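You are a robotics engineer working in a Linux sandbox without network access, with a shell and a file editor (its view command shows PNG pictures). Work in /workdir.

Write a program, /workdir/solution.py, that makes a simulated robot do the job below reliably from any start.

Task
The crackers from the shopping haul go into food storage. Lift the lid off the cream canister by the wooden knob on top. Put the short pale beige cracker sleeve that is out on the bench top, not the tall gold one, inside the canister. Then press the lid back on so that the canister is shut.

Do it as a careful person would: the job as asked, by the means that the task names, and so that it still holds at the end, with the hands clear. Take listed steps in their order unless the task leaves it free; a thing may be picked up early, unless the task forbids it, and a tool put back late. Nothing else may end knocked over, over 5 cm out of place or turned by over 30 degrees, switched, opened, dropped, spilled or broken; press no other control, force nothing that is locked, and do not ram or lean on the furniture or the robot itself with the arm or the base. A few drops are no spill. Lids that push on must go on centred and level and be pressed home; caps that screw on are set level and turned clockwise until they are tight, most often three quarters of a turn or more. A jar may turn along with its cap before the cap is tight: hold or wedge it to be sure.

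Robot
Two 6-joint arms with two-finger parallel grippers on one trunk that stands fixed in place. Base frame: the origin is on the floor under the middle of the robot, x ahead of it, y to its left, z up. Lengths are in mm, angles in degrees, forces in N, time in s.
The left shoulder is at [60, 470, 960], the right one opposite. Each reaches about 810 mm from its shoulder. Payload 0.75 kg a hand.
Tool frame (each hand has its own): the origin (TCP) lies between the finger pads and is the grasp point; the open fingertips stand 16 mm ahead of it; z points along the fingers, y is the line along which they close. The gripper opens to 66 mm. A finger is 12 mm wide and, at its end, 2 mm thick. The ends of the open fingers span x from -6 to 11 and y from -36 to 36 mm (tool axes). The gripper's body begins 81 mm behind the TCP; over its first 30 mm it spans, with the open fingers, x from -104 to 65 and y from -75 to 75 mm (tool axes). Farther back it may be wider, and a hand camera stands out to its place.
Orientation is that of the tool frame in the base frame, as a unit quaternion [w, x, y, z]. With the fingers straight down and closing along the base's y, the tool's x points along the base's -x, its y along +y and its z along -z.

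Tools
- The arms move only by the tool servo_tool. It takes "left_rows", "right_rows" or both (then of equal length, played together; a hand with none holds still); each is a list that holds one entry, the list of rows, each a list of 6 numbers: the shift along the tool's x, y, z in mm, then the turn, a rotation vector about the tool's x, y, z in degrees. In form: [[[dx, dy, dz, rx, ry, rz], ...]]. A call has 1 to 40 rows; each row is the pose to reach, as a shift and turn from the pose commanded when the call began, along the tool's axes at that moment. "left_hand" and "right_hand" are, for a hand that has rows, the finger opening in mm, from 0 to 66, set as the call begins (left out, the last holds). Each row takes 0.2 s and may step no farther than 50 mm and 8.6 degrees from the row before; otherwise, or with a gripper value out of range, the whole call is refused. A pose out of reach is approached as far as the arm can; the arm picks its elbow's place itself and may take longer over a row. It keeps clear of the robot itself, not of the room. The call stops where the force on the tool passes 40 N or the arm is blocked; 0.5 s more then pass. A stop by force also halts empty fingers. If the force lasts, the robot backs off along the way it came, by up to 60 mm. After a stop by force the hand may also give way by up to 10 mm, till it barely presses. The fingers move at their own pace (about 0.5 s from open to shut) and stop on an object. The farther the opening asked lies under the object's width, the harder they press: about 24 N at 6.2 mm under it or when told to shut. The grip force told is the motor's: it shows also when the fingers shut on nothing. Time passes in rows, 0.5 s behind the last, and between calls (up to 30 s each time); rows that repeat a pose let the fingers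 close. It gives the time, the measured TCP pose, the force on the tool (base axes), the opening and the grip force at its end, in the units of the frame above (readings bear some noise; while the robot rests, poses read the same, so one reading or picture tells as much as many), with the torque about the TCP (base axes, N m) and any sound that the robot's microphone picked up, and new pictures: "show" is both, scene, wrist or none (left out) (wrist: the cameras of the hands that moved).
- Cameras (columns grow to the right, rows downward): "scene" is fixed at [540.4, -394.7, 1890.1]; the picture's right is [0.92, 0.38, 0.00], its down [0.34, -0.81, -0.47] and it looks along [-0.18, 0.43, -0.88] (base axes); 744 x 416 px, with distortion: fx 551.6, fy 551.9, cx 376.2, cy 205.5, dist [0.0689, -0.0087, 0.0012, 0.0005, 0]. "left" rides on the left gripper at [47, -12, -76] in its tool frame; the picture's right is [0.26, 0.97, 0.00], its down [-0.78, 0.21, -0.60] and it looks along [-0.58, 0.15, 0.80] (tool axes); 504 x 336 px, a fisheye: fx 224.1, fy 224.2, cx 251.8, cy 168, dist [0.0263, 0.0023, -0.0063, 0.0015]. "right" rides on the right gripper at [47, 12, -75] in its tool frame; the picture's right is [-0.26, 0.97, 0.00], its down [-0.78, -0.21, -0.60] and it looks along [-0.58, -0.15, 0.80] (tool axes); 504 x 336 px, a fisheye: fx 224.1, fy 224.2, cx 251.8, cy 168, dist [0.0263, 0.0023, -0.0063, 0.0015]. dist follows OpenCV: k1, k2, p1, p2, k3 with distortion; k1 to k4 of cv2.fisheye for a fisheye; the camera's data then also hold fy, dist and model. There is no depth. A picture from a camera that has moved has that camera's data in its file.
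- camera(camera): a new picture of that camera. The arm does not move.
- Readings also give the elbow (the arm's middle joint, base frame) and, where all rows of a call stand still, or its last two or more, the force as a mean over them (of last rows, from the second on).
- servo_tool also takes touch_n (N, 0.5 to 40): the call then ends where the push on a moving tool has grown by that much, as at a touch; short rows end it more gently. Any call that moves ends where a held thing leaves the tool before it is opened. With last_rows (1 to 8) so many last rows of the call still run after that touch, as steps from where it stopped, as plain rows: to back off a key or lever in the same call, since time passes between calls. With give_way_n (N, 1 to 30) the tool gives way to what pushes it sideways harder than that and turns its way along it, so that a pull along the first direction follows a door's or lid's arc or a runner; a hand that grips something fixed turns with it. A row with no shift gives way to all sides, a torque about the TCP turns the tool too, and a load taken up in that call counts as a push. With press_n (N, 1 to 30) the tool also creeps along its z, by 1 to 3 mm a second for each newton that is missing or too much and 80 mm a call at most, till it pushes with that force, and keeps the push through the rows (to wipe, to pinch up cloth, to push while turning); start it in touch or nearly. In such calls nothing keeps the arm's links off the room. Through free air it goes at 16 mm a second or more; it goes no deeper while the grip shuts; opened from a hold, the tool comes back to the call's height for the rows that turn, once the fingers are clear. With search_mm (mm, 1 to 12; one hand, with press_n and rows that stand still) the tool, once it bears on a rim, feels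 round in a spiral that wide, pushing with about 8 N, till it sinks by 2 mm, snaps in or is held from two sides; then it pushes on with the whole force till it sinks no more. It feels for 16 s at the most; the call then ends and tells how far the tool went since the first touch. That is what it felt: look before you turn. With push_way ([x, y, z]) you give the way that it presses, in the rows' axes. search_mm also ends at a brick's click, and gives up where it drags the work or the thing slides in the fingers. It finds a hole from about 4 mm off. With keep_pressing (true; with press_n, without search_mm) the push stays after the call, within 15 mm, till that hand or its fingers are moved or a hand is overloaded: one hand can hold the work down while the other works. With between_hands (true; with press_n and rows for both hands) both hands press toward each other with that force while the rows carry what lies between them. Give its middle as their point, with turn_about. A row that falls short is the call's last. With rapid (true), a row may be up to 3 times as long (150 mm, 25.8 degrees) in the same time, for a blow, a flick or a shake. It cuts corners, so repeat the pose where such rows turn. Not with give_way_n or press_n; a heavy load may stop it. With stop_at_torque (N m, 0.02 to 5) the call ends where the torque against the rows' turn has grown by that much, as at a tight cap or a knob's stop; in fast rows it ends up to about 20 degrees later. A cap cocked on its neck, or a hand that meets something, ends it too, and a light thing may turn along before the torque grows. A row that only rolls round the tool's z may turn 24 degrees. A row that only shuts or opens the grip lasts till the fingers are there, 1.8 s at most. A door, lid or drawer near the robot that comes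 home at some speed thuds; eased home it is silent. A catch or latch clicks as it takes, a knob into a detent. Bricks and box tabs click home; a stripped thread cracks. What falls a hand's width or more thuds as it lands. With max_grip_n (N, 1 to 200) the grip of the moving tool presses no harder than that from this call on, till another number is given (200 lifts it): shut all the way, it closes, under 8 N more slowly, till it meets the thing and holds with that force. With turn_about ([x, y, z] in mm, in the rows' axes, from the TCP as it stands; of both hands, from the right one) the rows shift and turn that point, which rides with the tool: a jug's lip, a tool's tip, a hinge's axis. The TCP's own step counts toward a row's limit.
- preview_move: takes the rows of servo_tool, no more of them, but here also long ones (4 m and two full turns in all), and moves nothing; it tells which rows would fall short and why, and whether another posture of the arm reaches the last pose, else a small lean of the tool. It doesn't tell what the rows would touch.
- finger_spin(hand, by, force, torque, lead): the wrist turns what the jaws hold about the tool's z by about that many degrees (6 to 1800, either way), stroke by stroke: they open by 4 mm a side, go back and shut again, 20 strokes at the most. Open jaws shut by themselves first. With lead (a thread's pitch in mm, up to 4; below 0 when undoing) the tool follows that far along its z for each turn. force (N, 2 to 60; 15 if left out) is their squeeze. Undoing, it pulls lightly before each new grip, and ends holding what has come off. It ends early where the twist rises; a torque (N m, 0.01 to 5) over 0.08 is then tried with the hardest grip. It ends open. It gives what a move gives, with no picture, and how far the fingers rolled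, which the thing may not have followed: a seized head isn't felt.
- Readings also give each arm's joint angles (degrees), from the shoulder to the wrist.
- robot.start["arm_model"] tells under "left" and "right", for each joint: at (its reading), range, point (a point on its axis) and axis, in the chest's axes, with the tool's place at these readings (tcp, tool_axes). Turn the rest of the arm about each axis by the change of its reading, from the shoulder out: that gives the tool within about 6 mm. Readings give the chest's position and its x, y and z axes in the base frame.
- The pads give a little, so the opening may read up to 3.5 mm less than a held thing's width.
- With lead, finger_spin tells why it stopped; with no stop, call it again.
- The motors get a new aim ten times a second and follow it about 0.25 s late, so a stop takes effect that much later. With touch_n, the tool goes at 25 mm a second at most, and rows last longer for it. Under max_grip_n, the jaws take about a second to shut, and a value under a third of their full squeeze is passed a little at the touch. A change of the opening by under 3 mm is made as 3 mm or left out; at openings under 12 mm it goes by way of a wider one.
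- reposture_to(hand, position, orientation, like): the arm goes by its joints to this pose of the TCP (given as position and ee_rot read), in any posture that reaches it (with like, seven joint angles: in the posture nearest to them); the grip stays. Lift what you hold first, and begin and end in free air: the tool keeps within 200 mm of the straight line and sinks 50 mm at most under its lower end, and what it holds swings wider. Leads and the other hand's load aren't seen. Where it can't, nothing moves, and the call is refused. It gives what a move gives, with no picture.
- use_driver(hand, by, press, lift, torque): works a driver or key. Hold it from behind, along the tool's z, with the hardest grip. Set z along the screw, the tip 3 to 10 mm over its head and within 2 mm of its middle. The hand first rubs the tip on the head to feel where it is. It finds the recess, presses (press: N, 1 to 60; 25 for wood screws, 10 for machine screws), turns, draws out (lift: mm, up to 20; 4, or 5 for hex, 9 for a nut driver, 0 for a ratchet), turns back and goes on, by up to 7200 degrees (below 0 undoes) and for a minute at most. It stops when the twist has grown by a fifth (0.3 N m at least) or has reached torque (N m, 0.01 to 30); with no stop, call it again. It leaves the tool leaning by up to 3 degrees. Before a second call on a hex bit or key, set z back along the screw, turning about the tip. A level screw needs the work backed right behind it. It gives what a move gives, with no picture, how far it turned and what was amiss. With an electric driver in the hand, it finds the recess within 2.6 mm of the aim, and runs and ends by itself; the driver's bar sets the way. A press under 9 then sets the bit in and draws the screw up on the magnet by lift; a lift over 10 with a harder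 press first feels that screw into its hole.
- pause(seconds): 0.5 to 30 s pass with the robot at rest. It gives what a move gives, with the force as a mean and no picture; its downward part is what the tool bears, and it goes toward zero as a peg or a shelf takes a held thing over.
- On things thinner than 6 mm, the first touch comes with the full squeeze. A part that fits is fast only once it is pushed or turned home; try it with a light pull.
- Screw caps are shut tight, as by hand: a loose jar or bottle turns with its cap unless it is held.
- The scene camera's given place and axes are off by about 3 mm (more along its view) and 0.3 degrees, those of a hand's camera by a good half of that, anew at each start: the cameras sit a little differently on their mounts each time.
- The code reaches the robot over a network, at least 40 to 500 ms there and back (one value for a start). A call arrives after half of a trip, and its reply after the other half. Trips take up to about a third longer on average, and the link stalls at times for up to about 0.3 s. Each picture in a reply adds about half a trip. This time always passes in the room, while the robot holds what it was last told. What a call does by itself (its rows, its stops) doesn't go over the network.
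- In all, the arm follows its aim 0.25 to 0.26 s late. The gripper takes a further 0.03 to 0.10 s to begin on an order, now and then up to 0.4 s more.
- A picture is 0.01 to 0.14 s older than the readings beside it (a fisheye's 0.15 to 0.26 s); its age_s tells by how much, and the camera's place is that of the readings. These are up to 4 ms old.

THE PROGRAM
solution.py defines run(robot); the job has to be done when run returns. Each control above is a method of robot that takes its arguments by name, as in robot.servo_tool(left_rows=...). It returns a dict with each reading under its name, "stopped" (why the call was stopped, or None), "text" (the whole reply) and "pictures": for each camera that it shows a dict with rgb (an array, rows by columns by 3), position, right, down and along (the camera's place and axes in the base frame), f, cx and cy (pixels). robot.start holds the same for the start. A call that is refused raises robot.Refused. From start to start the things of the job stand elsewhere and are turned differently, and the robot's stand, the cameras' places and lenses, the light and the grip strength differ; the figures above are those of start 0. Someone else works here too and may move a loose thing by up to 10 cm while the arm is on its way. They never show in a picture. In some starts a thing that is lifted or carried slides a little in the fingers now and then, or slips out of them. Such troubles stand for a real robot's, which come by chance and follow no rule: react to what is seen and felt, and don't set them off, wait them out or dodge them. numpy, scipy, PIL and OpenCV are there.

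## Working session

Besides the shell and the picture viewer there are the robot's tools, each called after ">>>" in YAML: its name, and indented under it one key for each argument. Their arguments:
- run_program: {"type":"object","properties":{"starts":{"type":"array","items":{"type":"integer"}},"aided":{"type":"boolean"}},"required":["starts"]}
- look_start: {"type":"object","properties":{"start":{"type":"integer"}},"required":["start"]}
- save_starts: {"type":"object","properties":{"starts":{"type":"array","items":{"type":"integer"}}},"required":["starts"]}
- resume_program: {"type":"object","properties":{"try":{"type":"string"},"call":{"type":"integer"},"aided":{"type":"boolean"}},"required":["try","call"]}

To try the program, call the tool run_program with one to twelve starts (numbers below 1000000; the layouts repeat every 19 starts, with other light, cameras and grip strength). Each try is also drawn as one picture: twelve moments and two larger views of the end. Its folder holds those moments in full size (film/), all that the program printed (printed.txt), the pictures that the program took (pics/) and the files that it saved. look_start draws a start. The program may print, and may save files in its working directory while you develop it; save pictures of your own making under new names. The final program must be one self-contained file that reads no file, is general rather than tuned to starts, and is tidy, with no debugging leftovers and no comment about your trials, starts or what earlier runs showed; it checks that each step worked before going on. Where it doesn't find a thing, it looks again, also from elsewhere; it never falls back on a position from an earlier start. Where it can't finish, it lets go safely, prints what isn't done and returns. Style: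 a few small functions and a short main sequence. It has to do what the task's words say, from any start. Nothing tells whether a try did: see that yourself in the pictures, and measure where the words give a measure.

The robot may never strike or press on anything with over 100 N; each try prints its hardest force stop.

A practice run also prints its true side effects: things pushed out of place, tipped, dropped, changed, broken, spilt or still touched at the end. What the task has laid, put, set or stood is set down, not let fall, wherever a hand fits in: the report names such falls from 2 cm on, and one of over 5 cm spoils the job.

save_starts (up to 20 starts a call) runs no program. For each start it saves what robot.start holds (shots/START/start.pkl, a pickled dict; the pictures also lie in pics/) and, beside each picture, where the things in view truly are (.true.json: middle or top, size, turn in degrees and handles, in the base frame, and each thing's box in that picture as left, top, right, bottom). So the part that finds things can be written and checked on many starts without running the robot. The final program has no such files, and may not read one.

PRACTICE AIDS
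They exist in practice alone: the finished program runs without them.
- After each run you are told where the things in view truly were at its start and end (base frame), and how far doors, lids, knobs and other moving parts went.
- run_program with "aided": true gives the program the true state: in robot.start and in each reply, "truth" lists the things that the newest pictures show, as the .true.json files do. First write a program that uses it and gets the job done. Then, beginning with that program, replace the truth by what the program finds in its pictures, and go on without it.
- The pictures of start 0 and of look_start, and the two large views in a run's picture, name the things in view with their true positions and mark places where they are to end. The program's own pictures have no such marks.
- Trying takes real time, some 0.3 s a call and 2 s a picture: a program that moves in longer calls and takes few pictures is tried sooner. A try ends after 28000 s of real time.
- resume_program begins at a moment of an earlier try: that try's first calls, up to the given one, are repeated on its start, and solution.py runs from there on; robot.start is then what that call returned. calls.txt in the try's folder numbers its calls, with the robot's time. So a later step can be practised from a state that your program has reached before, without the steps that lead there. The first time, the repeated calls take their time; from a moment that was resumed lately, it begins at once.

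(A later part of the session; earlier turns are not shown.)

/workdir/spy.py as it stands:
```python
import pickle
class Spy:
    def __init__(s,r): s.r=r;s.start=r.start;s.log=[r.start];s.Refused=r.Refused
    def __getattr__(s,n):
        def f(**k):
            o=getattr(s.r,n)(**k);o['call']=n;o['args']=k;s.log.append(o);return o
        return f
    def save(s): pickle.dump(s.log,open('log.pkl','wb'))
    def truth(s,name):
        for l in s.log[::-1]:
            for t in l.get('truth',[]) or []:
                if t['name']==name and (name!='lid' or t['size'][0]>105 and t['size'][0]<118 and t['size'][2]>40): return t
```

View /workdir/view/a.png

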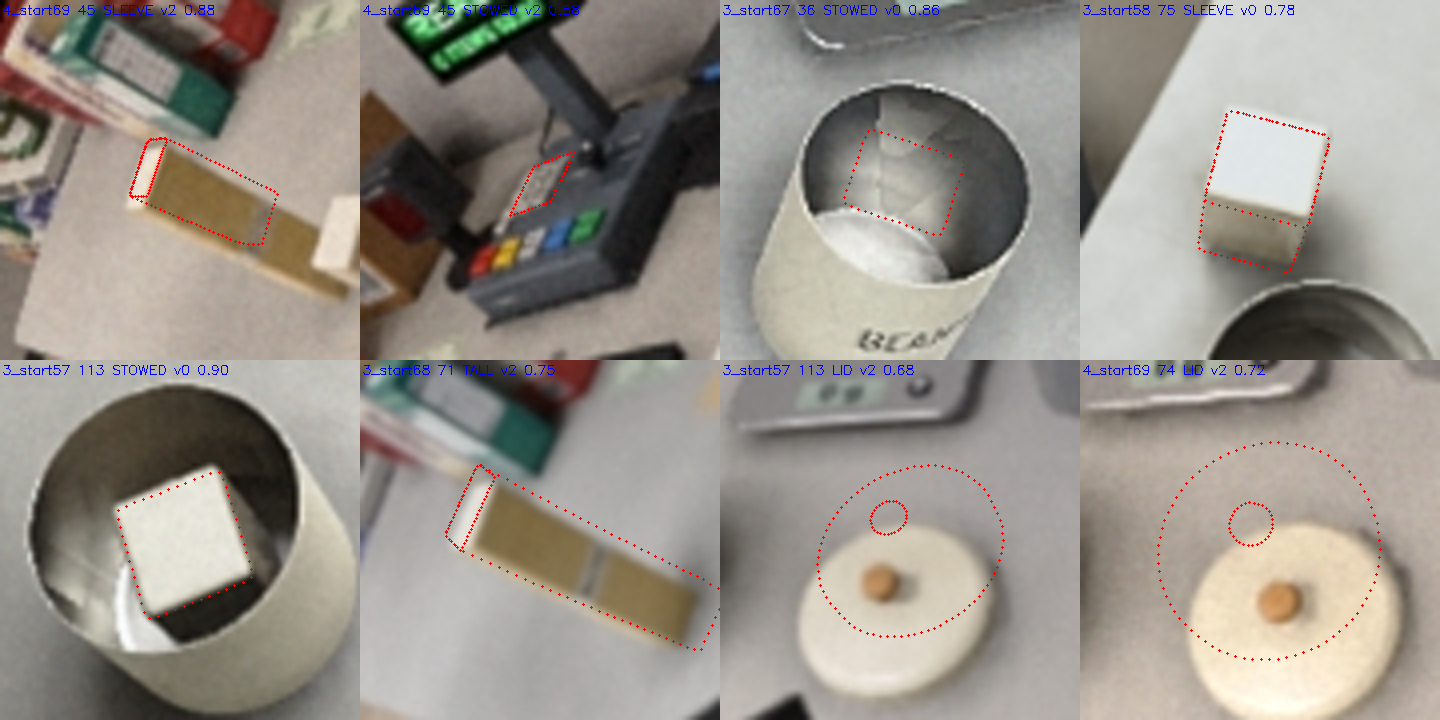

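```bash
cd /workdir; wc -l job.py; cat solution.py; ls; sed -n 1,330p job.py
```

```text
887 job.py
import sys
sys.path.insert(0,'/workdir')
from devrun import run
__pycache__
an_f3.py
an_fric.py
an_fric2.py
an_pose.py
an_pose2.py
arm.py
calib.py
core.py
dev.py
devrun.py
dv.py
ed.py
entrylog.py
exp1.py
exp2.py
exp3.py
exp4.py
frc.py
fric.npy
griplog.py
hold.pkl
job.py
job_v1.py
job_v2.py
job_v3.py
kin.py
kin2.py
mov.py
pics
pics.py
runs
seatlog.py
see.py
shots
slvlog.py
solution.py
spy.py
start0
summ.py
surv1.pkl
t_a.py
t_col.py
t_colr.py
t_edge.py
t_find.py
t_fr.py
t_fr2.py
t_free.py
t_g.py
t_hold.py
t_hold2.py
t_map.py
t_plan.py
t_rec.py
t_rec0.py
t_s.py
t_show.py
t_surv.py
t_surv2.py
t_tip.py
view
vis.py
"""Takes the lid off the canister, stands the short cracker sleeve inside and presses the lid back on.

Lengths are in mm, angles in degrees, in the robot's base frame.
"""
import re
from dataclasses import dataclass, field, replace
from itertools import product

import cv2
import numpy as np
from scipy.spatial.transform import Rotation

UP = np.array([0.0, 0.0, 1.0])
BENCH = 860.0      # height of the bench top
HIGH = 1130.0      # from this height on, an empty hand is clear of the things
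RIM = 135.0        # the canister's height
SEATED = 121.0     # the lid's lower edge over the canister's foot, when shut
SAG = 0.7          # how far the lid's weight draws the hand back
OPEN = 66
KNOB_IN_HAND = np.array([2.5, 0, 8])      # where the pads hold it best, in the tool frame


class Setback(Exception):
    """A step did not work: back off, look again and start it over."""


# ---------------------------------------------------------------- geometry and shapes

def unit(v):
    return v / np.linalg.norm(v, axis=-1, keepdims=True)


def turn(degrees):
    return Rotation.from_rotvec(degrees, degrees=True).as_matrix()


def rotvec(matrix):
    return Rotation.from_matrix(matrix).as_rotvec(degrees=True)


def heading(degrees):
    return turn(UP * degrees)[:, 0]


def bearing(v):
    return np.degrees(np.arctan2(v[1], v[0]))


def apart(a, b):
    """Distance as seen from above."""
    return np.linalg.norm((a - b)[..., :2], axis=-1)


def at_height(pos, z):
    return np.array([pos[0], pos[1], z])


def plane(centre, half, cell):
    """A level square grid of points."""
    x, y = np.meshgrid(*[np.arange(-half, half + 1, cell)] * 2, indexing="ij")
    return centre + np.dstack([x, y, 0 * x])


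def between(start, end, count):
    """Poses on the straight way from one pose (position, rotation) to another."""
    share = np.arange(1, count + 1)[:, None] / count
    return start[0] + share * (end[0] - start[0]), turn(share * rotvec(end[1] @ start[1].T)) @ start[1]


def lathe(*rings):
    """The corners of a round body, from (radius, height) pairs."""
    a = (np.arange(48) + 0.5) * np.pi / 24
    return np.vstack([np.c_[r * np.cos(a), r * np.sin(a), np.full(48, z)] for r, z in rings])


@dataclass(frozen=True)
class Shape:
    """What a thing looks like. The origin is under its middle. Shapes of one name are equal."""
    name: str
    radius: float = field(compare=False)
    height: float = field(compare=False)
    top: np.ndarray = field(compare=False)      # the border of its top face
    parts: list = field(compare=False)          # (convex body, number of outline points, height up to which they count)
    yaws: range = range(1)


def box_shape(name, length, width, height):
    ring = lathe((3, 0))
    foot = ring + np.sign(ring) * [length / 2 - 3, width / 2 - 3, 0]
    top = foot + UP * height
    parts = [(np.vstack([foot, top]), 80, np.inf), (top, 50, np.inf)]
    return Shape(name, np.hypot(length, width) / 2, height, top, parts, range(0, 180, 10))


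KNOB = lathe((6.4, 33.5), (9.6, 35.9), (10.45, 38.8), (9.6, 41.7), (6.4, 44.1))
CAP = lathe((55.7, 0), (55.7, 14.5), (54.7, 17), (51, 20.3), (8, 23))
BODY = lathe((51, 0), (53, 2.5), (53, RIM))
MOUTH = lathe((51.7, RIM))
LID = Shape("lid", 56, 44, lathe((55.3, 15)), [(CAP, 80, np.inf), (KNOB, 30, np.inf)])
SEATED_LID = replace(LID, parts=[(np.vstack([CAP, BODY - UP * SEATED]), 100, np.inf), LID.parts[1]])
CANISTER = Shape("canister", 56, RIM, MOUTH, [(BODY, 60, RIM - 15), (MOUTH, 80, np.inf)])
SLEEVE = box_shape("short sleeve", 47.3, 43.3, 118.5)
STOWED = replace(SLEEVE, parts=SLEEVE.parts[1:])
TALL = box_shape("tall sleeve", 45.6, 36.2, 197.5)


@dataclass
class Thing:
    shape: Shape
    pos: np.ndarray
    rot: np.ndarray = field(default_factory=lambda: np.eye(3))
    score: float = 0.0        # the share of its visible outline that lay on edges
    seen: float = 0.0         # the share of its outline that was visible

    def place(self, points):
        return points @ self.rot.T + self.pos

    def turned(self, rot, pivot):
        return replace(self, pos=pivot + rot @ (self.pos - pivot), rot=rot @ self.rot)

    def righting(self):
        """The rotation that would stand it upright."""
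        return turn(np.degrees(np.cross(self.rot[:, 2], UP)))

    def merit(self):
        return self.score * self.seen ** 0.15


# ---------------------------------------------------------------- seeing

def sample(image, uv):
    flat = uv.reshape(-1, uv.shape[-2], 2).astype(np.float32)
    return cv2.remap(image, flat, None, cv2.INTER_LINEAR).reshape(uv.shape[:-1] + image.shape[2:])


class View:
    """A picture with its camera. clear marks the pixels that can show the bench or things."""

    def __init__(self, pic):
        self.pic = pic
        self.eye = np.array(pic["position"], float)
        self.axes = np.array([pic["right"], pic["down"], pic["along"]], float)
        self.lab = cv2.cvtColor(cv2.GaussianBlur(pic["rgb"].astype(np.float32) / 255, (0, 0), 0.9), cv2.COLOR_RGB2Lab)
        self.glare = np.clip(cv2.GaussianBlur(pic["rgb"].min(2).astype(np.float32), (0, 0), 1.2) - 249, 0, 2) / 2
        self.tone = (self.lab + self.glare[..., None] * ([99.5, 0, 0] - self.lab)).astype(np.float32) * np.float32([0.4, 1.3, 1.0])
        self.clear = np.ones(self.lab.shape[:2], np.float32)
        self.on_hand = pic["model"] == "fisheye"

    def project(self, points):
        c = (points - self.eye) @ self.axes.T
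        k, r = self.pic["dist"], np.hypot(c[..., 0], c[..., 1]) + 1e-9
        if self.on_hand:
            t = np.minimum(np.arctan2(r, c[..., 2]), 1.6)
            xy = c[..., :2] * (t * np.polyval([k[3], k[2], k[1], k[0], 1], t * t) / r)[..., None]
        else:
            x, y = c[..., 0] / c[..., 2], c[..., 1] / c[..., 2]
            s = x * x + y * y
            g = np.polyval([k[4], k[1], k[0], 1], np.minimum(s, 1.5))
            xy = np.stack([x * g + 2 * k[2] * x * y + k[3] * (s + 2 * x * x),
                           y * g + 2 * k[3] * x * y + k[2] * (s + 2 * y * y)], -1)
        return xy * [self.pic["f"], self.pic["fy"]] + [self.pic["cx"], self.pic["cy"]]

    def shows(self, uv):
        return sample(self.clear, uv) > 0.99

    def colour(self, points):
        return np.median(sample(self.lab, self.project(points)), axis=0)


def outline(body, eye, count):
    """Evenly spread points, with tangents, on a convex body's outline as seen from eye."""
    rays = body - eye
    ahead = unit(rays.mean(0))
    flat = (rays @ np.linalg.svd(ahead[None])[2][1:].T) / (rays @ ahead)[:, None]
    ring = cv2.convexHull(flat.astype(np.float32), returnPoints=False).ravel()
    ring = np.r_[ring, ring[0]]
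    run = np.r_[0, np.cumsum(np.linalg.norm(np.diff(flat[ring], axis=0), axis=1))]
    at = (np.arange(count) + np.array([[0.5], [0.7], [0.3]])) * run[-1] / count
    points, after, before = np.stack([np.interp(at, run, body[ring, i]) for i in range(3)], -1)
    return points, unit(after - before)


def trace(view, thing):
    """The outline points and tangents of all parts of a thing."""
    traced = []
    for body, count, limit in thing.shape.parts:
        points, tangents = outline(thing.place(body), view.eye, count)
        traced.append(np.hstack([points, tangents])[(points - thing.pos) @ thing.rot[:, 2] < limit])
    return np.hsplit(np.vstack(traced), 2)


def edges(view, points, tangents, reach):
    """For each outline point: the way across it, how far off an edge lies, how clear that is, and if the point shows."""
    uv = view.project(points)
    normal = unit((view.project(points + 0.1 * tangents) - uv)[:, ::-1] * [1, -1] + 1e-12)
    steps = np.arange(-reach - 1, reach + 1.01, 0.5)
    line = uv[:, None] + steps[:, None] * normal[:, None]
    profile = sample(view.tone, line)
    usable = view.shows(line)
    slope = np.linalg.norm(profile[:, 2:] - profile[:, :-2], axis=2) * usable[:, 2:] * usable[:, :-2]
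    peak = (slope[:, 1:-1] >= slope[:, 2:]) & (slope[:, 1:-1] >= slope[:, :-2])
    merit = peak * slope[:, 1:-1] / (slope[:, 1:-1] + 1.0) * (1 - 0.5 * (steps[2:-2] / reach) ** 2)
    best = merit.argmax(1)
    a, b, c = (slope[np.arange(len(uv)), best + i] for i in range(3))
    miss = np.clip(steps[best + 2] + 0.25 * (c - a) / np.maximum(2 * b - a - c, 1e-6), -reach, reach)
    seen = usable[:, np.abs(steps) <= 1.5].all(1) & (sample(view.glare, line).min(1) < 0.5)
    strength = np.clip((b - 0.25) / 0.5, 0, 1) * (merit.max(1) > 0) * (np.minimum(a, c) > 0) * seen
    return normal, miss, strength, seen


def fit(view, thing, rise, tilt, reaches=(12, 8, 6, 4, 3, 2, 2)):
    """Moves a thing till its outline lies on the picture's edges. rise and tilt say how freely."""
    slack = [10, 10, rise, tilt, tilt, 10 if len(thing.shape.yaws) > 1 else 0.01]
    moved, prior = np.zeros(6), np.diag(1 / np.square(slack))
    for reach in reaches:
        points, tangents = trace(view, thing)
        normal, miss, strength, seen = edges(view, points, tangents, reach)
        pivot = points.mean(0)
        motions = np.array([a + 0 * points for a in np.eye(3)] + [np.cross(np.radians(a), points - pivot) for a in np.eye(3)])
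        slopes = ((view.project(points + 0.1 * motions) - view.project(points)) * normal).sum(2).T * 10
        step = np.zeros(6)
        for width in (1.0, 0.6, 0.35, 0.25):
            weighed = slopes.T * strength / (1 + ((miss - slopes @ step) / (width * reach)) ** 2) ** 2
            step = np.linalg.solve(weighed @ slopes + prior, weighed @ miss - prior @ moved)
        score = (strength * (np.abs(miss - slopes @ step) < max(1, 170 / np.linalg.norm(pivot - view.eye)))).sum() / max(seen.sum(), 1)
        thing, moved = thing.turned(turn(step[3:]), pivot), moved + step
        thing = replace(thing, pos=thing.pos + step[:3], score=score, seen=seen.mean())
    return thing


def guesses(view, shape, centre, half, count):
    """Poses around centre, at its height, where the picture has edges like the shape's top face."""
    cell, pad = 3, 24
    grid = plane(centre, half + cell * pad, cell)
    uv = view.project(grid + UP * shape.top[0, 2])
    dx, dy = np.gradient(sample(view.tone, uv), axis=(0, 1))
    clear = cv2.erode(sample(view.clear, uv), np.ones((3, 3)))
    slopes = [np.linalg.norm(dx * np.cos(a) + dy * np.sin(a), axis=2) * clear for a in np.arange(12) * np.pi / 12]
    ridges = [(slopes[i] - slopes[i - 6]) / (slopes[i] + 1.0) for i in range(12)]
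    size, votes = len(grid) - 2 * pad, []
    for yaw in shape.yaws:
        points, tangents = outline(shape.top @ turn(UP * yaw).T, UP * 1e4, 32)
        ways = np.round(bearing(tangents.T) / 15 + 6).astype(int) % 12
        cells = np.round(points / cell).astype(int) + pad
        votes.append(sum(ridges[way][i:i + size, j:j + size] for way, (i, j, _) in zip(ways, cells)))
    best, yaws = np.max(votes, axis=0), np.argmax(votes, axis=0)
    peaks = sorted(np.argwhere((best == cv2.dilate(best, np.ones((7, 7)))) & (best > 3)), key=lambda p: -best[tuple(p)])
    return [Thing(shape, grid[i + pad, j + pad], turn(UP * (shape.yaws[yaws[i, j]] + quarter)))
            for i, j in peaks[:count] for quarter in shape.yaws[::9]]


def convincing(view, thing):
    """Enough of the outline fits, and the colours are right."""
    if thing.seen < 0.25:
        return False
    if thing.shape == LID:
        light, red, yellow = view.colour(thing.place(lathe((4, 42))))
        red += max(light - 75, 0) / 4      # glare washes the wood's red out
        return thing.score > 0.6 and yellow > 14 and red > 3 + max(view.colour(thing.place(CAP * [0.7, 0.7, 1]))[1], 0)
    if thing.shape is CANISTER:
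        return thing.score > 0.65 and view.colour(thing.place(lathe((46, RIM))))[0] < 60
    top = thing.place(thing.shape.top * [0.6, 0.6, 1])
    return thing.score > 0.7 and view.colour(top)[0] > 45 and (thing.shape is TALL or view.shows(view.project(top)).mean() > 0.6)


def wrapped(view, thing):
    """A sleeve's top is white, and its wrapper is yellower than the bench right down to its foot."""
    def yellow(points):
        light, _, b = view.colour(points)
        return 100 * b / (light + 16)

    eye = (view.eye - thing.pos) @ thing.rot
    way = np.eye(3)[np.abs(eye[:2]).argmax()] * np.sign(eye)
    face = lathe((5, 0))[::6] * (1 - np.abs(way)) + way * thing.shape.top.max(0)
    if abs(yellow(thing.place(thing.shape.top * [0.6, 0.6, 1])) - yellow(thing.place(lathe((70, 0))))) > 8:
        return False
    if eye @ way - face[0] @ way < 0.15 * eye[2]:
        return view.colour(thing.place(thing.shape.top * [0.6, 0.6, 1]))[0] > view.colour(thing.place(lathe((70, 0))))[0]
    return yellow(thing.place(face + UP * 30)) > yellow(thing.place(face + way * 10)) + 4


def find(view, shape, centre, half):
    """Where a picture shows a thing of this shape, standing at the height of centre."""
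    for guess in guesses(view, shape, centre, half, 30 if len(shape.yaws) > 1 else 10):
        thing = fit(view, guess, 8, 4, (8, 6, 4, 3, 2, 2)) if view.on_hand else fit(view, guess, 3, 0.3, (4, 3, 2, 2))
        if thing.seen > 0.4 + 0.3 * view.on_hand and convincing(view, thing):
            yield thing


def recognise(view):
    """Whatever in a picture looks like a thing of the job."""
    for shape, lift in ((SEATED_LID, SEATED), (LID, 0), (CANISTER, 0), (SLEEVE, 0), (TALL, 0)):
        things = list(find(view, shape, np.array([480, 0, BENCH + lift]), 500))
        if shape is CANISTER:
            things += [sleeve for canister in things for sleeve in find(view, STOWED, canister.pos + UP * 4, 24)]
            things = [thing for thing in things if thing.score > 0.82]
        elif len(shape.yaws) > 1:
            things = [sleeve for sleeve in things if wrapped(view, sleeve)]
        for thing in things:
            thing = thing.turned(thing.righting(), view.eye)
            if abs(thing.pos[2] - BENCH - lift) < 30 and 250 < thing.pos[0] < 720:
                yield replace(thing, pos=at_height(thing.pos, BENCH + lift), score=thing.score - 0.1 * view.on_hand)


def sort_out(sightings):
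    """The best sighting of each thing; where two explain the same place, the rounder or better one."""
    things = {}
    for thing in sorted(sightings, key=lambda thing: thing.merit() + 0.2 * (thing.shape in (LID, CANISTER)), reverse=True):
        met = [other.shape for other in things.values()
               if apart(thing.pos, other.pos) < 0.8 * (thing.shape.radius + other.shape.radius) + 15]
        if met == ([CANISTER] if thing.shape is STOWED else []):
            things.setdefault(thing.shape, thing)
    if LID in things and things[LID].shape is SEATED_LID:
        things[CANISTER] = Thing(CANISTER, things[LID].pos - UP * SEATED)
    return things


def clutter(view, spots, radius):
    """For each spot on the bench: how far from plain it looks within radius."""
    patch = plane(np.zeros(3), radius, 5).reshape(-1, 3)
    uv = view.project(spots[:, None] + patch[apart(patch, 0) < radius])
    tones = sample(view.tone, uv)
    spread = np.percentile(np.linalg.norm(tones - np.median(tones, axis=1, keepdims=True), axis=2), 95, axis=1)
    return np.where(view.shows(uv).all(1), np.minimum(spread, 15), 15)


# ---------------------------------------------------------------- moving

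LIMITS = np.array([[-120, 120], [-60, 72], [24, 150], [-120, 120], [12, 116], [-168, 168]])
ROW_STEPS = np.array([3.4, 3.4, 5.4, 8, 8, 8])      # what each joint alone may turn in one row
```

```bash
cd /workdir; sed -n 330,640p job.py
```

```text
ROW_STEPS = np.array([3.4, 3.4, 5.4, 8, 8, 8])      # what each joint alone may turn in one row


def hand_rot(azimuth, lean):
    """The hand leaning from straight down towards azimuth, its camera on top and looking down."""
    side = heading(azimuth - 90)
    ahead = turn(side * lean) @ -UP
    return np.column_stack([np.cross(side, ahead), side, ahead])


def leeway(joints):
    """Degrees left to the nearest joint limit."""
    return min((joints - LIMITS[:, 0]).min(), (LIMITS[:, 1] - joints).min())


class Arm:
    """pos is the TCP as read; rot is its orientation, corrected by twist from what the hand's camera saw."""

    def __init__(self, robot, side):
        self.robot, self.side = robot, side
        model = robot.start["arm_model"][side]
        corners = np.array([model["point"][1], model["point"][3], model["point"][5], model["tcp"]])
        self.shoulder = corners[0] + robot.start["chest position"]
        self.links = np.linalg.norm(np.diff(corners, axis=0), axis=1)
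        self.twist, self.learnt = np.eye(3), np.zeros((2, 6))
        self.blind, self.sounds = {}, []
        self.held, self.trail = None, []
        self.read(robot.start)
        self.aim = self.q

    def forward(self, q):
        upper, fore = (Rotation.from_euler("ZY", q[..., :2] + q[..., 2:3] * [0, bent], degrees=True) for bent in (0, 1))
        hand = fore * Rotation.from_euler("ZYZ", q[..., 3:], degrees=True)
        return self.shoulder + sum(r.apply(UP * a) for r, a in zip((upper, fore, hand), self.links)), hand.as_matrix()

    def inverse(self, pos, rot):
        """Joint angles with the elbow up; out of reach, the elbow comes out straight."""
        a, b, c = self.links
        wrist = pos - c * rot[..., 2] - self.shoulder
        far = np.linalg.norm(wrist, axis=-1)
        bend = np.arccos(np.clip((far * far - a * a - b * b) / (2 * a * b), -1, 1))
        yaw = np.arctan2(wrist[..., 1], wrist[..., 0])
        pitch = np.arccos(wrist[..., 2] / far) - np.arctan2(b * np.sin(bend), a + b * np.cos(bend))
        m = Rotation.from_euler("ZY", np.stack([yaw, pitch + bend], -1)).inv().as_matrix() @ rot
        return np.degrees(np.stack([yaw, pitch, bend, np.arctan2(m[..., 1, 2], m[..., 0, 2]),
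                                    np.arccos(m[..., 2, 2].clip(-1, 1)), np.arctan2(m[..., 2, 1], -m[..., 2, 0])], -1))

    def read(self, reply):
        self.pos = np.array(reply[self.side + "_position"])
        rot = Rotation.from_quat(np.roll(reply[self.side + "_ee_rot"], -1)).as_matrix()
        self.q, self.rot = self.inverse(self.pos, rot), self.twist @ rot
        self.width = reply[self.side + "_grip_width"]
        self.sounds += re.findall("pop|snap", str(reply.get("heard")))

    def friction(self, q):
        """By how much each joint ends beyond its aim, after falling and after rising."""
        out = apart(self.forward(q)[0], self.shoulder)
        return self.learnt + [[0.15, out / 240, 0.8, 0.3, 0.45, 0.3], [-0.15, -0.2, -0.3, -0.3, -0.1, -0.3]]

    def send(self, aims, **options):
        """Plays joint aims, after the one that the arm has now. Tells if the arm was stopped."""
        aims = np.vstack([self.aim] + [np.linspace(a, b, int((np.abs(b - a) / ROW_STEPS).sum()) + 2)[1:]
                                       for a, b in zip([self.aim] + aims, aims)])
        for first in range(0, len(aims) - 1, 40):
            pos, rot = self.forward(aims[first:first + 41])
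            rows = np.hstack([(pos[1:] - pos[0]) @ rot[0], rotvec(rot[0].T @ rot[1:])])
            reply = self.robot.servo_tool(**{self.side + "_rows": [rows.round(3).tolist()]}, **options)
            self.read(reply)
            if reply["stopped"]:
                self.aim = self.q - self.friction(self.q).mean(0)
                return reply["stopped"]
        self.aim = aims[-1]

    def follow(self, path, touching=False, tries=4):
        """Runs through joint angles, aiming off by the joints' friction, which is learnt in free air."""
        if leeway(path) < -10 and leeway(path[-1]) < leeway(self.q):
            raise Setback(f"a place is out of the {self.side} arm's reach")
        lag, way, mark, aims = self.q - self.aim, np.zeros(6), self.q, []
        for q in path:
            going = np.abs(q - mark) > 0.06
            way, mark = np.where(going, np.sign(q - mark), way), np.where(going, q, mark)
            falling, rising = self.friction(q)
            lag = np.where(way < 0, falling, np.where(way > 0, rising, lag))
            aims.append(q - lag)
        stopped = self.send(aims + aims[-1:] * 2)
        if stopped and (not tries or self.q[2] > 45):
            raise Setback(f"the {self.side} arm was {stopped}")
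        if stopped:      # in a stretched arm, friction alone can read as a push
            self.follow(path[np.abs(path - self.q).sum(1).argmin():], touching, tries - 1)
        elif not touching:
            miss = np.clip(self.q - path[-1], -1, 1)
            self.learnt = np.clip(self.learnt + 0.6 * np.array([way < 0, way > 0]) * miss, -1.5, 1.5)

    def line(self, pos, rot, step=15, touching=False):
        count = int(max(np.linalg.norm(pos - self.pos) / step, np.linalg.norm(rotvec(rot @ self.rot.T)) / 3)) + 1
        places, rots = between((self.pos, self.rot), (pos, rot), count)
        self.follow(self.inverse(places, self.twist.T @ rots), touching)

    def settle(self, pos, rot, within=2.0, tries=3):
        for _ in range(tries):
            self.line(pos, rot, step=8)
            if np.linalg.norm((self.pos - pos) * [1, 1, 0.5]) < within:
                break

    def travel(self, pos, rot):
        """Goes by the joints: for the empty hand, high over the bench."""
        self.correct(np.eye(3))
        self.follow(np.linspace(self.q, self.inverse(pos, rot), 4)[1:])

    def rise(self, height):
        """Swings up from the shoulder alone, which is nearly straight up and never out of reach."""
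        swing = np.degrees((height - self.pos[2]) / apart(self.pos, self.shoulder))
        if swing > 1:
            self.follow(self.q - np.linspace(0, swing, int(swing) + 2)[1:, None] * np.eye(6)[1])

    def fingers(self, opening):
        """Opens or shuts the fingers, with the arm neither pushing nor pulling."""
        for _ in range(3):
            if not self.send([self.q - self.friction(self.q).mean(0)] * 6, **{self.side + "_hand": opening}):
                return
        raise Setback(f"the {self.side} fingers were halted")

    def holds(self):
        return self.held and abs(self.width - (20 if self.held.shape == LID else 44)) < 7

    def view(self):
        """The hand camera's picture. The fingers are what has been dark in all pictures with this opening."""
        view = View(self.robot.camera(camera=self.side)["pictures"][self.side])
        view.eye, view.axes = self.pos + self.twist @ (view.eye - self.pos), view.axes @ self.twist.T
        opening = round(self.width / 22)
        self.blind[opening] = self.blind.get(opening, True) & (view.lab[..., 0] < 36)
        view.clear = 1 - cv2.dilate(self.blind[opening].astype(np.float32), np.ones((7, 7)))
        return view

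    def correct(self, twist):
        self.twist, self.rot = twist, twist @ self.twist.T @ self.rot

    def level(self, thing):
        """Takes a thing just seen to stand truly upright, and corrects the hand's orientation by it."""
        self.correct(thing.righting() @ self.twist)
        return thing.turned(thing.righting(), self.pos)


# ---------------------------------------------------------------- planning

def hand_points(opening):
    """Points all over the fingers, the gripper's body and the wrist, in the tool frame."""
    fingers = [(x * (6 + 0.3 * s), y * (opening / 2 + 3 + 0.42 * s), 16 - s)
               for s in range(0, 97, 8) for x in (-1, 0, 1) for y in (-1, 1)]
    body = product(np.linspace(-104, 65, 9), np.linspace(-75, 75, 7), (-81, -135))
    return np.vstack([fingers, list(body), lathe((50, -170), (50, -220))[::4]])


def in_hand(thing, pos, rot):
    """A thing's pose in the frame of a hand at this pose."""
    return replace(thing, pos=rot.T @ (thing.pos - pos), rot=rot.T @ thing.rot)


def carrying(held, pos, rot):
    """The pose of a hand with this orientation that brings the foot of what it holds to pos."""
    return pos - rot @ held.pos, rot


def margin(arm, poses, obstacles, load=None):
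    """How safe a way through hand poses is, in mm: from the obstacles, the bench and the joints' limits."""
    corners = np.array([p for p, _ in poses]), np.array([r for _, r in poses])
    if leeway(arm.inverse(*corners)) < 0:
        return -np.inf
    places, rots = map(np.concatenate, zip(*[between(a, b, 6) for a, b in zip(poses[:1] + poses, poses)]))
    points = hand_points(OPEN) @ rots.transpose(0, 2, 1) + places[:, None]
    joints = arm.inverse(places, rots)
    gaps = [22, 10 + 2 * leeway(joints), 1.5 * (joints[:, 2].min() - 28), points[..., 2].min() - BENCH]
    if load:
        points = np.hstack([points, load.place(load.shape.parts[0][0][::4]) @ rots.transpose(0, 2, 1) + places[:, None]])
    for thing in obstacles:
        gap = np.maximum(apart(points, thing.pos) - thing.shape.radius, points[..., 2] - thing.pos[2] - thing.shape.height)
        gaps.append(gap.min())
    return min(gaps)


@dataclass
class Plan:
    """Which hand takes a thing, how, and where it brings it."""
    arm: Arm
    thing: Thing
    azimuth: float
    lean: float
    depth: float              # the TCP under the thing's top
    goal: np.ndarray = None
    swing: float = 0.0        # how far the thing is turned on the way
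    tip: float = 0.0          # further lean of the raised hand, which eases the reach
    margin: float = 0.0

    def merit(self):
        return self.margin - 0.02 * (self.lean - 27) ** 2 - 0.05 * (abs(self.swing) + self.tip)

    def grip(self, thing=None, lift=0):
        """The hand's pose on or over the thing, square to its faces if it has any."""
        thing, azimuth = thing or self.thing, self.azimuth
        pos = thing.pos + UP * (thing.shape.height - self.depth + lift)
        if thing.shape == SLEEVE:
            azimuth += (bearing(thing.rot[:, 0]) - azimuth + 45) % 90 - 45
        else:
            pos -= hand_rot(azimuth, self.lean) @ KNOB_IN_HAND
        return pos, hand_rot(azimuth, self.lean + self.tip * (lift > 20))

    def lookout(self, thing=None):
        """The pose from which the hand first looks at the thing."""
        pos, rot = self.grip(thing, 45)
        return at_height(pos - 125 * rot[:, 2], HIGH), rot

    def rate(self, route, obstacles):
        """Rates the way to the thing and on along route(plan, held)."""
        self.margin = margin(self.arm, [self.lookout(), self.grip(lift=45), self.grip()], obstacles)
        if self.margin > 0:
            held = in_hand(self.thing, *self.grip())
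            self.margin = min(self.margin, margin(self.arm, [self.grip()] + route(self, held), obstacles, held))
        return self


def best(plans):
    return max((plan for plan in plans if plan and plan.margin > 3), key=Plan.merit, default=None)


def lid_grips(arms, lid):
    for arm, offset, lean in product(arms, (0, 22, -22, 40, -40), (32, 40, 47)):
        yield Plan(arm, lid, bearing(lid.pos - arm.shoulder) + offset, lean, 5.2)


def sleeve_grips(arms, sleeve, depth):
    for arm, face, lean in product(arms, range(0, 360, 90), (20, 30, 37, 44, 52, 60)):
        azimuth = bearing(sleeve.rot[:, 0]) + face
        if heading(azimuth) @ heading(bearing(sleeve.pos - arm.shoulder)) > 0.2:
            yield Plan(arm, sleeve, azimuth, lean, depth)


def shifting_route(plan, held):
    """Up, across to just over the goal, turning by the plan's swing."""
    start, rot = plan.thing.pos, plan.grip()[1]
    z = max(start[2], plan.goal[2]) + (42 if held.shape == LID else 20)
    turned = turn(UP * plan.swing) @ rot
    return [carrying(held, at_height(start, z), rot), carrying(held, at_height(plan.goal, z), turned),
            carrying(held, plan.goal + UP * 16, turned)]


def stowing_route(plan, held):
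    """Up, tipped, and over the canister's mouth."""
    start, tipped = plan.thing.pos, plan.grip(lift=45)[1]
    over = plan.goal + UP * (RIM + 23 + 0.4 * plan.tip)
    return [carrying(held, start + UP * 50, tipped), carrying(held, at_height(start, over[2]), tipped), carrying(held, over, tipped)]


def stowing_plan(arms, sleeve, canister, obstacles):
    plans = []
    for grip, tip in product(sleeve_grips(arms, sleeve, 11), (0, 12, 22)):
        plan = replace(grip, goal=canister.pos, tip=tip).rate(stowing_route, obstacles + [canister])
        if plan.margin > 0:
            inside = [replace(sleeve, pos=canister.pos + UP * z) for z in (70, 10)]
            plan.margin = min(plan.margin, margin(plan.arm, [plan.lookout(inside[0]), *map(plan.grip, inside)], obstacles))
            plans.append(plan)
    return best(plans)


# ---------------------------------------------------------------- the job

class Job:
    def __init__(self, robot):
        self.robot = robot
        self.arms = [Arm(robot, "left"), Arm(robot, "right")]
        self.things, self.views, self.sighted, self.row = {}, [], [], None
        self.relayed = self.shut = False

    def others(self, *shapes):
        return [thing for shape, thing in self.things.items() if shape not in shapes and thing.shape is not STOWED]

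    @staticmethod
    def post(arm, aside=380):
        """A pose at the arm's own side from which its camera overlooks the bench."""
        side = np.sign(arm.shoulder[1])
        return np.array([290, side * aside, HIGH + 60]), hand_rot(-side * 15, 55)

    def park(self):
        for arm in self.arms:
            if np.linalg.norm(arm.pos - self.post(arm)[0]) > 25:
                arm.travel(*self.post(arm))
        return True

    def scene(self):
        return View(self.robot.camera(camera="scene")["pictures"]["scene"])

    def look_around(self):
        self.park()
        yield self.scene()
        for aside, arm in product((380, 220, 60), self.arms):
            arm.travel(*self.post(arm, aside))
            view = arm.view()
            self.park()
            yield view

    def survey(self, *wanted):
        """Looks, from more and more places, till the wanted things and the tall sleeve are found."""
        sightings, self.sighted, self.views = self.sighted, [], []
        for view in self.look_around():
            self.views.append(view)
            sightings += recognise(view)
            found = sort_out(sightings)
            if len(self.views) >= 3 and found.keys() >= {TALL, *wanted}:
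                break
        self.things.update(found)
        for shape in wanted:
            if shape not in found:
```

```bash
cd /workdir; sed -n 640,1000p job.py; cat devrun.py
```

```text
            if shape not in found:
                raise Setback(f"the {shape.name} was not found")
        return [found[shape] for shape in wanted]

    def free_spots(self, radius, near):
        """Places in the row that the things stood in, the plainest and nearest to near first."""
        self.row = self.row or np.mean([thing.pos[0] for thing in self.things.values()])
        spots = np.array(list(product(self.row + np.linspace(-1, 1, 8) * (105 - radius), near[1] + np.arange(-200, 201, 20), [BENCH])))
        spots = spots[apart(spots, self.things[CANISTER].pos) > radius + 85]
        return spots[np.argsort(apart(spots, near) + 8 * np.min([clutter(view, spots, radius) for view in self.views], axis=0))]

    def track(self, arm, thing, half=0, tilt=0.3):
        """Finds a thing again with the hand's camera, within half of where it was, and levels the hand by it."""
        view = arm.view()
        starts = [thing] + [guess for rise in (0, 15, -15) for guess in guesses(view, thing.shape, thing.pos + UP * rise, half + 15, 4)]
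        fits = [fit(view, guess, 8, tilt) for guess in starts]
        fits = [t for t in fits if convincing(view, t) and abs(t.pos[2] - thing.pos[2]) < 35]
        if not fits:
            raise Setback(f"the {thing.shape.name} is not where it was")
        return arm.level(max(fits, key=Thing.merit))

    def gauge(self, plan, height):
        """Measures the canister from where the hand will hold its load, this high over the canister's foot."""
        arm, canister = plan.arm, self.things[CANISTER]
        arm.travel(*plan.lookout(replace(plan.thing, pos=canister.pos + UP * height)))
        canister = self.track(arm, canister, 120, 4)
        for above in (15, 0):
            arm.settle(*plan.grip(replace(plan.thing, pos=canister.pos + UP * (height + above))))
            canister = self.track(arm, canister)
        arm.rise(HIGH)
        return canister.pos, arm.twist

    def check_canister(self):
        """The fixed camera must not see the canister in another place than at the last survey."""
        then, now = (max(find(view, CANISTER, self.things[CANISTER].pos, 120), key=Thing.merit, default=None)
                     for view in (self.views[0], self.scene()))
        if then and now and min(then.score, now.score) > 0.8 and apart(then.pos, now.pos) > 4:
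            raise Setback("the canister has moved")

    def check_hold(self, arm):
        """Checks that the thing is still in the fingers, and measures how it sits there."""
        if not arm.holds():
            raise Setback(f"the {arm.held.shape.name} is not in the fingers")
        view, tilt = arm.view(), 4
        if arm.held.shape == SLEEVE:      # its top is in full view, and it hardly tips between the flat pads
            view.clear[:], tilt = 1, 0.3
        expected = replace(arm.held, pos=arm.pos + arm.rot @ arm.held.pos, rot=arm.rot @ arm.held.rot)
        thing = max((fit(view, replace(expected, pos=expected.pos - UP * slid), 8, tilt) for slid in (0, 10)), key=Thing.merit)
        if thing.score < 0.7:
            return expected
        arm.held = in_hand(thing, arm.pos, arm.rot)
        return thing

    def pick(self, plan):
        """Goes to the thing by sight, step by step, and grips it."""
        arm, planned = plan.arm, plan.grip()
        arm.travel(*plan.lookout())
        tilt, leniency = (0.3, 45) if plan.thing.shape is LID else (4, 32)
        thing = self.track(arm, plan.thing, 120, tilt)
        if apart(thing.pos, plan.thing.pos) > leniency or np.linalg.norm(rotvec(plan.grip(thing)[1] @ planned[1].T)) > 15:
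            self.sighted = [replace(thing, pos=at_height(thing.pos, plan.thing.pos[2]), score=2)]
            raise Setback(f"the {thing.shape.name} has moved")
        for lift in (45, 45, 8, 8):
            if np.linalg.norm(arm.pos - plan.grip(thing, lift)[0]) > 2 + lift / 15:
                arm.settle(*plan.grip(thing, lift))
                thing = self.track(arm, thing, 0, 3 if thing.shape == LID else 0.3)
        arm.line(*plan.grip(thing), step=3, touching=True)
        if np.linalg.norm(arm.pos - plan.grip(thing)[0]) > 7:
            raise Setback(f"the fingers did not get round the {thing.shape.name}")
        arm.trail = [(arm.pos, arm.rot)]
        arm.fingers(0)
        plan.thing = replace(thing, shape=LID if thing.shape == LID else STOWED)
        arm.held = in_hand(plan.thing, arm.pos, arm.rot)
        arm.blind.pop(round(arm.width / 22), None)
        self.check_hold(arm)

    def carry(self, arm, *poses):
        for pos, rot in poses:
            arm.trail.append((arm.pos, arm.rot))
            arm.line(pos, rot, step=min(15, 2 + np.linalg.norm(pos - arm.pos) / 8))
            if not arm.holds():
                raise Setback(f"the {arm.held.shape.name} slipped out of the fingers")
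            if np.linalg.norm(arm.pos - pos) > 12:
                raise Setback(f"something is in the way of the {arm.held.shape.name}")

    def let_go(self, arm):
        """Frees the thing without dragging it, and opens fully once above it."""
        arm.held = None
        if arm.width < OPEN - 3:
            arm.fingers(min(arm.width + 10, OPEN))
            arm.rise(arm.pos[2] + 45)
            arm.fingers(OPEN)

    def shift(self, plan):
        """Takes a thing and sets it down on the bench at the plan's goal."""
        arm, shift = plan.arm, plan.goal - plan.thing.pos
        self.pick(plan)
        plan.goal = plan.thing.pos + shift
        self.carry(arm, *shifting_route(plan, arm.held))
        self.check_hold(arm)
        arm.line(*carrying(arm.held, plan.goal - UP * 5, arm.rot), step=3, touching=True)
        self.let_go(arm)

    def back_off(self):
        """After a setback: what is still held goes back where it was taken, and the hands go clear."""
        for arm in self.arms:
            while arm.holds() and arm.trail:
                arm.line(*arm.trail.pop(), step=8, touching=True)
            self.let_go(arm)
            arm.rise(HIGH)

    def put_aside(self, lid):
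        nearest = min(self.arms, key=lambda arm: apart(arm.shoulder, lid.pos))
        aside = lid.pos + 185 * np.sign(nearest.shoulder[1]) * heading(90)
        plan = best(replace(grip, goal=spot).rate(shifting_route, self.others(LID, CANISTER))
                    for spot in self.free_spots(LID.radius, aside)[:30:3] for grip in lid_grips([nearest], lid))
        if not plan:
            raise Setback("there is no way to put the lid aside")
        self.shift(plan)

    def take_lid_off(self):
        lid, _ = self.survey(LID, CANISTER)
        if lid.shape is not SEATED_LID:
            return True
        self.put_aside(lid)

    def relay_plan(self, sleeve, canister):
        """A move of the sleeve over the bench to where a hand can take it on into the canister."""
        obstacles, options = self.others(SLEEVE, CANISTER), []
        taker = min(self.arms, key=lambda arm: apart(arm.shoulder, canister.pos))
        near = canister.pos + 140 * unit(sleeve.pos - canister.pos) + 70 * unit(taker.shoulder - canister.pos)
        spots = self.free_spots(SLEEVE.radius, near)[:30]
        for spot, swing in product(spots, range(-45, 45, 15)):
            onward = stowing_plan([taker], Thing(SLEEVE, spot, turn(UP * swing) @ sleeve.rot), canister, obstacles)
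            if onward:
                options.append((onward.merit(), spot, swing))
        plans = [(merit, best(replace(grip, goal=spot, swing=swing).rate(shifting_route, obstacles + [canister])
                              for grip in sleeve_grips(self.arms, sleeve, 20)))
                 for merit, spot, swing in sorted(options, key=lambda option: -option[0])[:25]]
        return max(((merit + plan.merit(), plan) for merit, plan in plans if plan), key=lambda pair: pair[0], default=(0, None))[1]

    def stow(self, plan):
        arm = plan.arm
        plan.goal, twist = self.gauge(plan, 70)
        self.pick(plan)
        self.carry(arm, *stowing_route(plan, arm.held)[:2])
        arm.correct(twist)
        self.check_canister()
        self.check_hold(arm)
        self.carry(arm, stowing_route(plan, arm.held)[2])
        self.check_hold(arm)
        rot = plan.grip()[1]
        self.carry(arm, *zip(*between(stowing_route(plan, arm.held)[2], carrying(arm.held, plan.goal + UP * 70, rot), 2)))
        self.check_hold(arm)
        pos, _ = carrying(arm.held, plan.goal + 10 * heading(plan.azimuth), rot)
        fingers_at_rim = plan.goal[2] + RIM - 31 + 0.6 * plan.lean
        arm.line(at_height(pos, max(pos[2], fingers_at_rim)), rot, step=5, touching=True)
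        self.let_go(arm)

    def put_sleeve_in(self):
        canister, sleeve = self.survey(CANISTER, SLEEVE)
        if sleeve.shape is STOWED:
            return True
        direct = stowing_plan(self.arms, sleeve, canister, self.others(SLEEVE, CANISTER))
        relay = None if direct and (direct.merit() > 12 or self.relayed) else self.relay_plan(sleeve, canister)
        if relay:
            self.relayed = True
            self.shift(relay)
        elif direct:
            self.stow(direct)
        else:
            raise Setback("there is no way to bring the sleeve to the canister")

    def seat(self, arm, goal):
        """Lowers the level lid over the rim, and presses it if it has gone over all round."""
        for _ in range(3):
            rot = self.check_hold(arm).righting() @ arm.rot
            pos, _ = carrying(arm.held, goal, rot)
            arm.line(pos + UP * 28, rot, step=4)
            arm.settle(pos + UP * 20, rot, within=0.8, tries=5)
            arm.sounds.clear()
            arm.line(pos + UP * 3, rot, step=2, touching=True)
            lid = self.check_hold(arm)
            caught = lid.place(lathe((53, 0)))[:, 2].max() > goal[2] + 11.5
            for push in (5, 10, 14, 18):
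                if not caught and "snap" not in arm.sounds:
                    arm.line(pos - UP * push, rot, step=2, touching=True)
            if "snap" in arm.sounds:
                return
            slant = at_height(lid.rot[:, 2], 0) + 1e-9
            goal = goal - 0.6 * unit(slant) - 20 * slant      # it tips up on the side where it catches
            arm.line(pos + UP * 36, rot, step=3, touching=True)
        raise Setback("the lid did not snap home")

    def fit_lid(self, lid, canister):
        plan = best(replace(grip, goal=canister.pos + UP * SEATED).rate(shifting_route, self.others(LID, CANISTER))
                    for grip in lid_grips(self.arms, lid))
        if not plan:
            raise Setback("there is no way to bring the lid to the canister")
        arm = plan.arm
        foot, twist = self.gauge(plan, SEATED + 25)
        plan.goal = foot + UP * SEATED + SAG * heading(plan.azimuth)
        self.pick(plan)
        self.carry(arm, shifting_route(plan, arm.held)[0])
        arm.correct(twist)
        self.check_canister()
        self.check_hold(arm)
        self.carry(arm, shifting_route(plan, arm.held)[1])
        arm.trail.append((arm.pos, arm.rot))
        self.seat(arm, plan.goal)
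        self.let_go(arm)
        self.shut = arm.sounds[-1] == "snap"

    def press_lid_on(self):
        lid, canister = self.survey(LID, CANISTER)
        if lid.shape is not SEATED_LID:
            self.fit_lid(lid, canister)
        elif not self.shut:
            self.put_aside(lid)
        else:
            return True


def persist(job, step, rounds=8):
    """Repeats a step till it reports its work done. Returns None then, else the last trouble."""
    trouble = "it could not be confirmed"
    for _ in range(rounds):
        try:
            job.back_off()
            if step():
                return None
        except (Setback, job.robot.Refused) as setback:
            trouble = str(setback)
            print("Starting over:", trouble)
    return trouble


def run(robot):
    job = Job(robot)
    steps = [("taking the lid off", job.take_lid_off),
             ("putting the sleeve in", job.put_sleeve_in),
             ("pressing the lid on", job.press_lid_on)]
    for number, (name, step) in enumerate(steps):
        trouble = persist(job, step)
        if trouble:
            print("Not done:", ", ".join(name for name, _ in steps[number:]), "-", trouble)
            break
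    persist(job, job.park)
import importlib,pickle,time,sys,traceback
import numpy as np
import job as J
from spy import Spy
np.set_printoptions(precision=1,suppress=True,linewidth=200)
def run(robot,entry=None):
    robot=Spy(robot);ev=[]
    def T():
        o=''
        for n,k in (('lid','lid'),('canister','can'),('chicken cracker sleeve','slv')):
            t=robot.truth(n)
            if t: o+=' %s %d,%d,%d/%d'%(k,*t['centre'],t['tilt'])
        return o and ' |'+o
    out=open('dev.txt','w')
    def P(*a): print('%3d'%(len(robot.log)-1),*a,T(),file=out,flush=True)
    def th(t): return '%s %s r%s %.2f/%.2f'%(t.shape.name,t.pos,J.rotvec(t.rot),t.score,t.seen)
    def wrap(cls,name,after):
        f=getattr(cls,name)
        def g(*a,**k):
            t0=time.process_time()
            r=f(*a,**k);after(r,time.process_time()-t0,*a,**k);return r
        setattr(cls,name,g)
    def view(v,dt,arm): ev.append((len(robot.log)-1,'view',arm.twist.copy(),arm.pos.copy(),v.clear>0.5))
    wrap(J.Arm,'view',view)
    wrap(J.Arm,'level',lambda r,dt,arm,t:(P('   see',th(t),'tcp',arm.pos,'q2 %.0f'%arm.q[2]),ev.append((len(robot.log)-1,'see',t.shape.name,t.pos,t.rot))))
    wrap(J.Job,'check_hold',lambda r,dt,job,arm:P('   held',th(r),'in hand',arm.held.pos,'w',arm.width))
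    wrap(J.Job,'survey',lambda r,dt,job,*w:P('survey %d views %.1fs'%(len(job.views),dt),'; '.join('%s %s %.2f'%(t.shape.name[:5],t.pos.round().astype(int),t.score) for t in job.things.values())))
    tf=J.Job.track
    def track(job,arm,thing,half=0,tilt=0.3):
        ev.append((len(robot.log),'track',[k for k,v in vars(J).items() if v is thing.shape][0],thing.pos,thing.rot,half,tilt));return tf(job,arm,thing,half,tilt)
    J.Job.track=track
    f=J.Job.pick
    def pick(job,p,*a,**k):
        P('PICK',p.arm.side,p.thing.shape.name,'az %.0f lean %.0f+%.0f swing %.0f margin %.1f'%(p.azimuth,p.lean,p.tip,p.swing,p.margin),'goal',p.goal);return f(job,p,*a,**k)
    J.Job.pick=pick
    def line(r,dt,arm,pos,rot,step=15,touching=False):
        if touching or arm.held is not None and step==8: P('   %s'%('touch' if touching else 'settle'),'err',arm.pos-pos,'w',arm.width,arm.sounds[-1:])
    wrap(J.Arm,'line',line)
    init=J.Setback.__init__
    def si(self,*a): P('SETBACK',*a);Exception.__init__(self,*a)
    J.Setback.__init__=si
    def sent(r,dt,arm,*a,**k):
        if r: P('STOP',r[:70],'q2 %.0f'%arm.q[2])
    wrap(J.Arm,'send',sent)
    try: (entry or J.run)(robot)
    except Exception:
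        P(traceback.format_exc());print('CRASH',traceback.format_exc().splitlines()[-1])
    finally:
        P('end');robot.save();pickle.dump(ev,open('ev.pkl','wb'))
```

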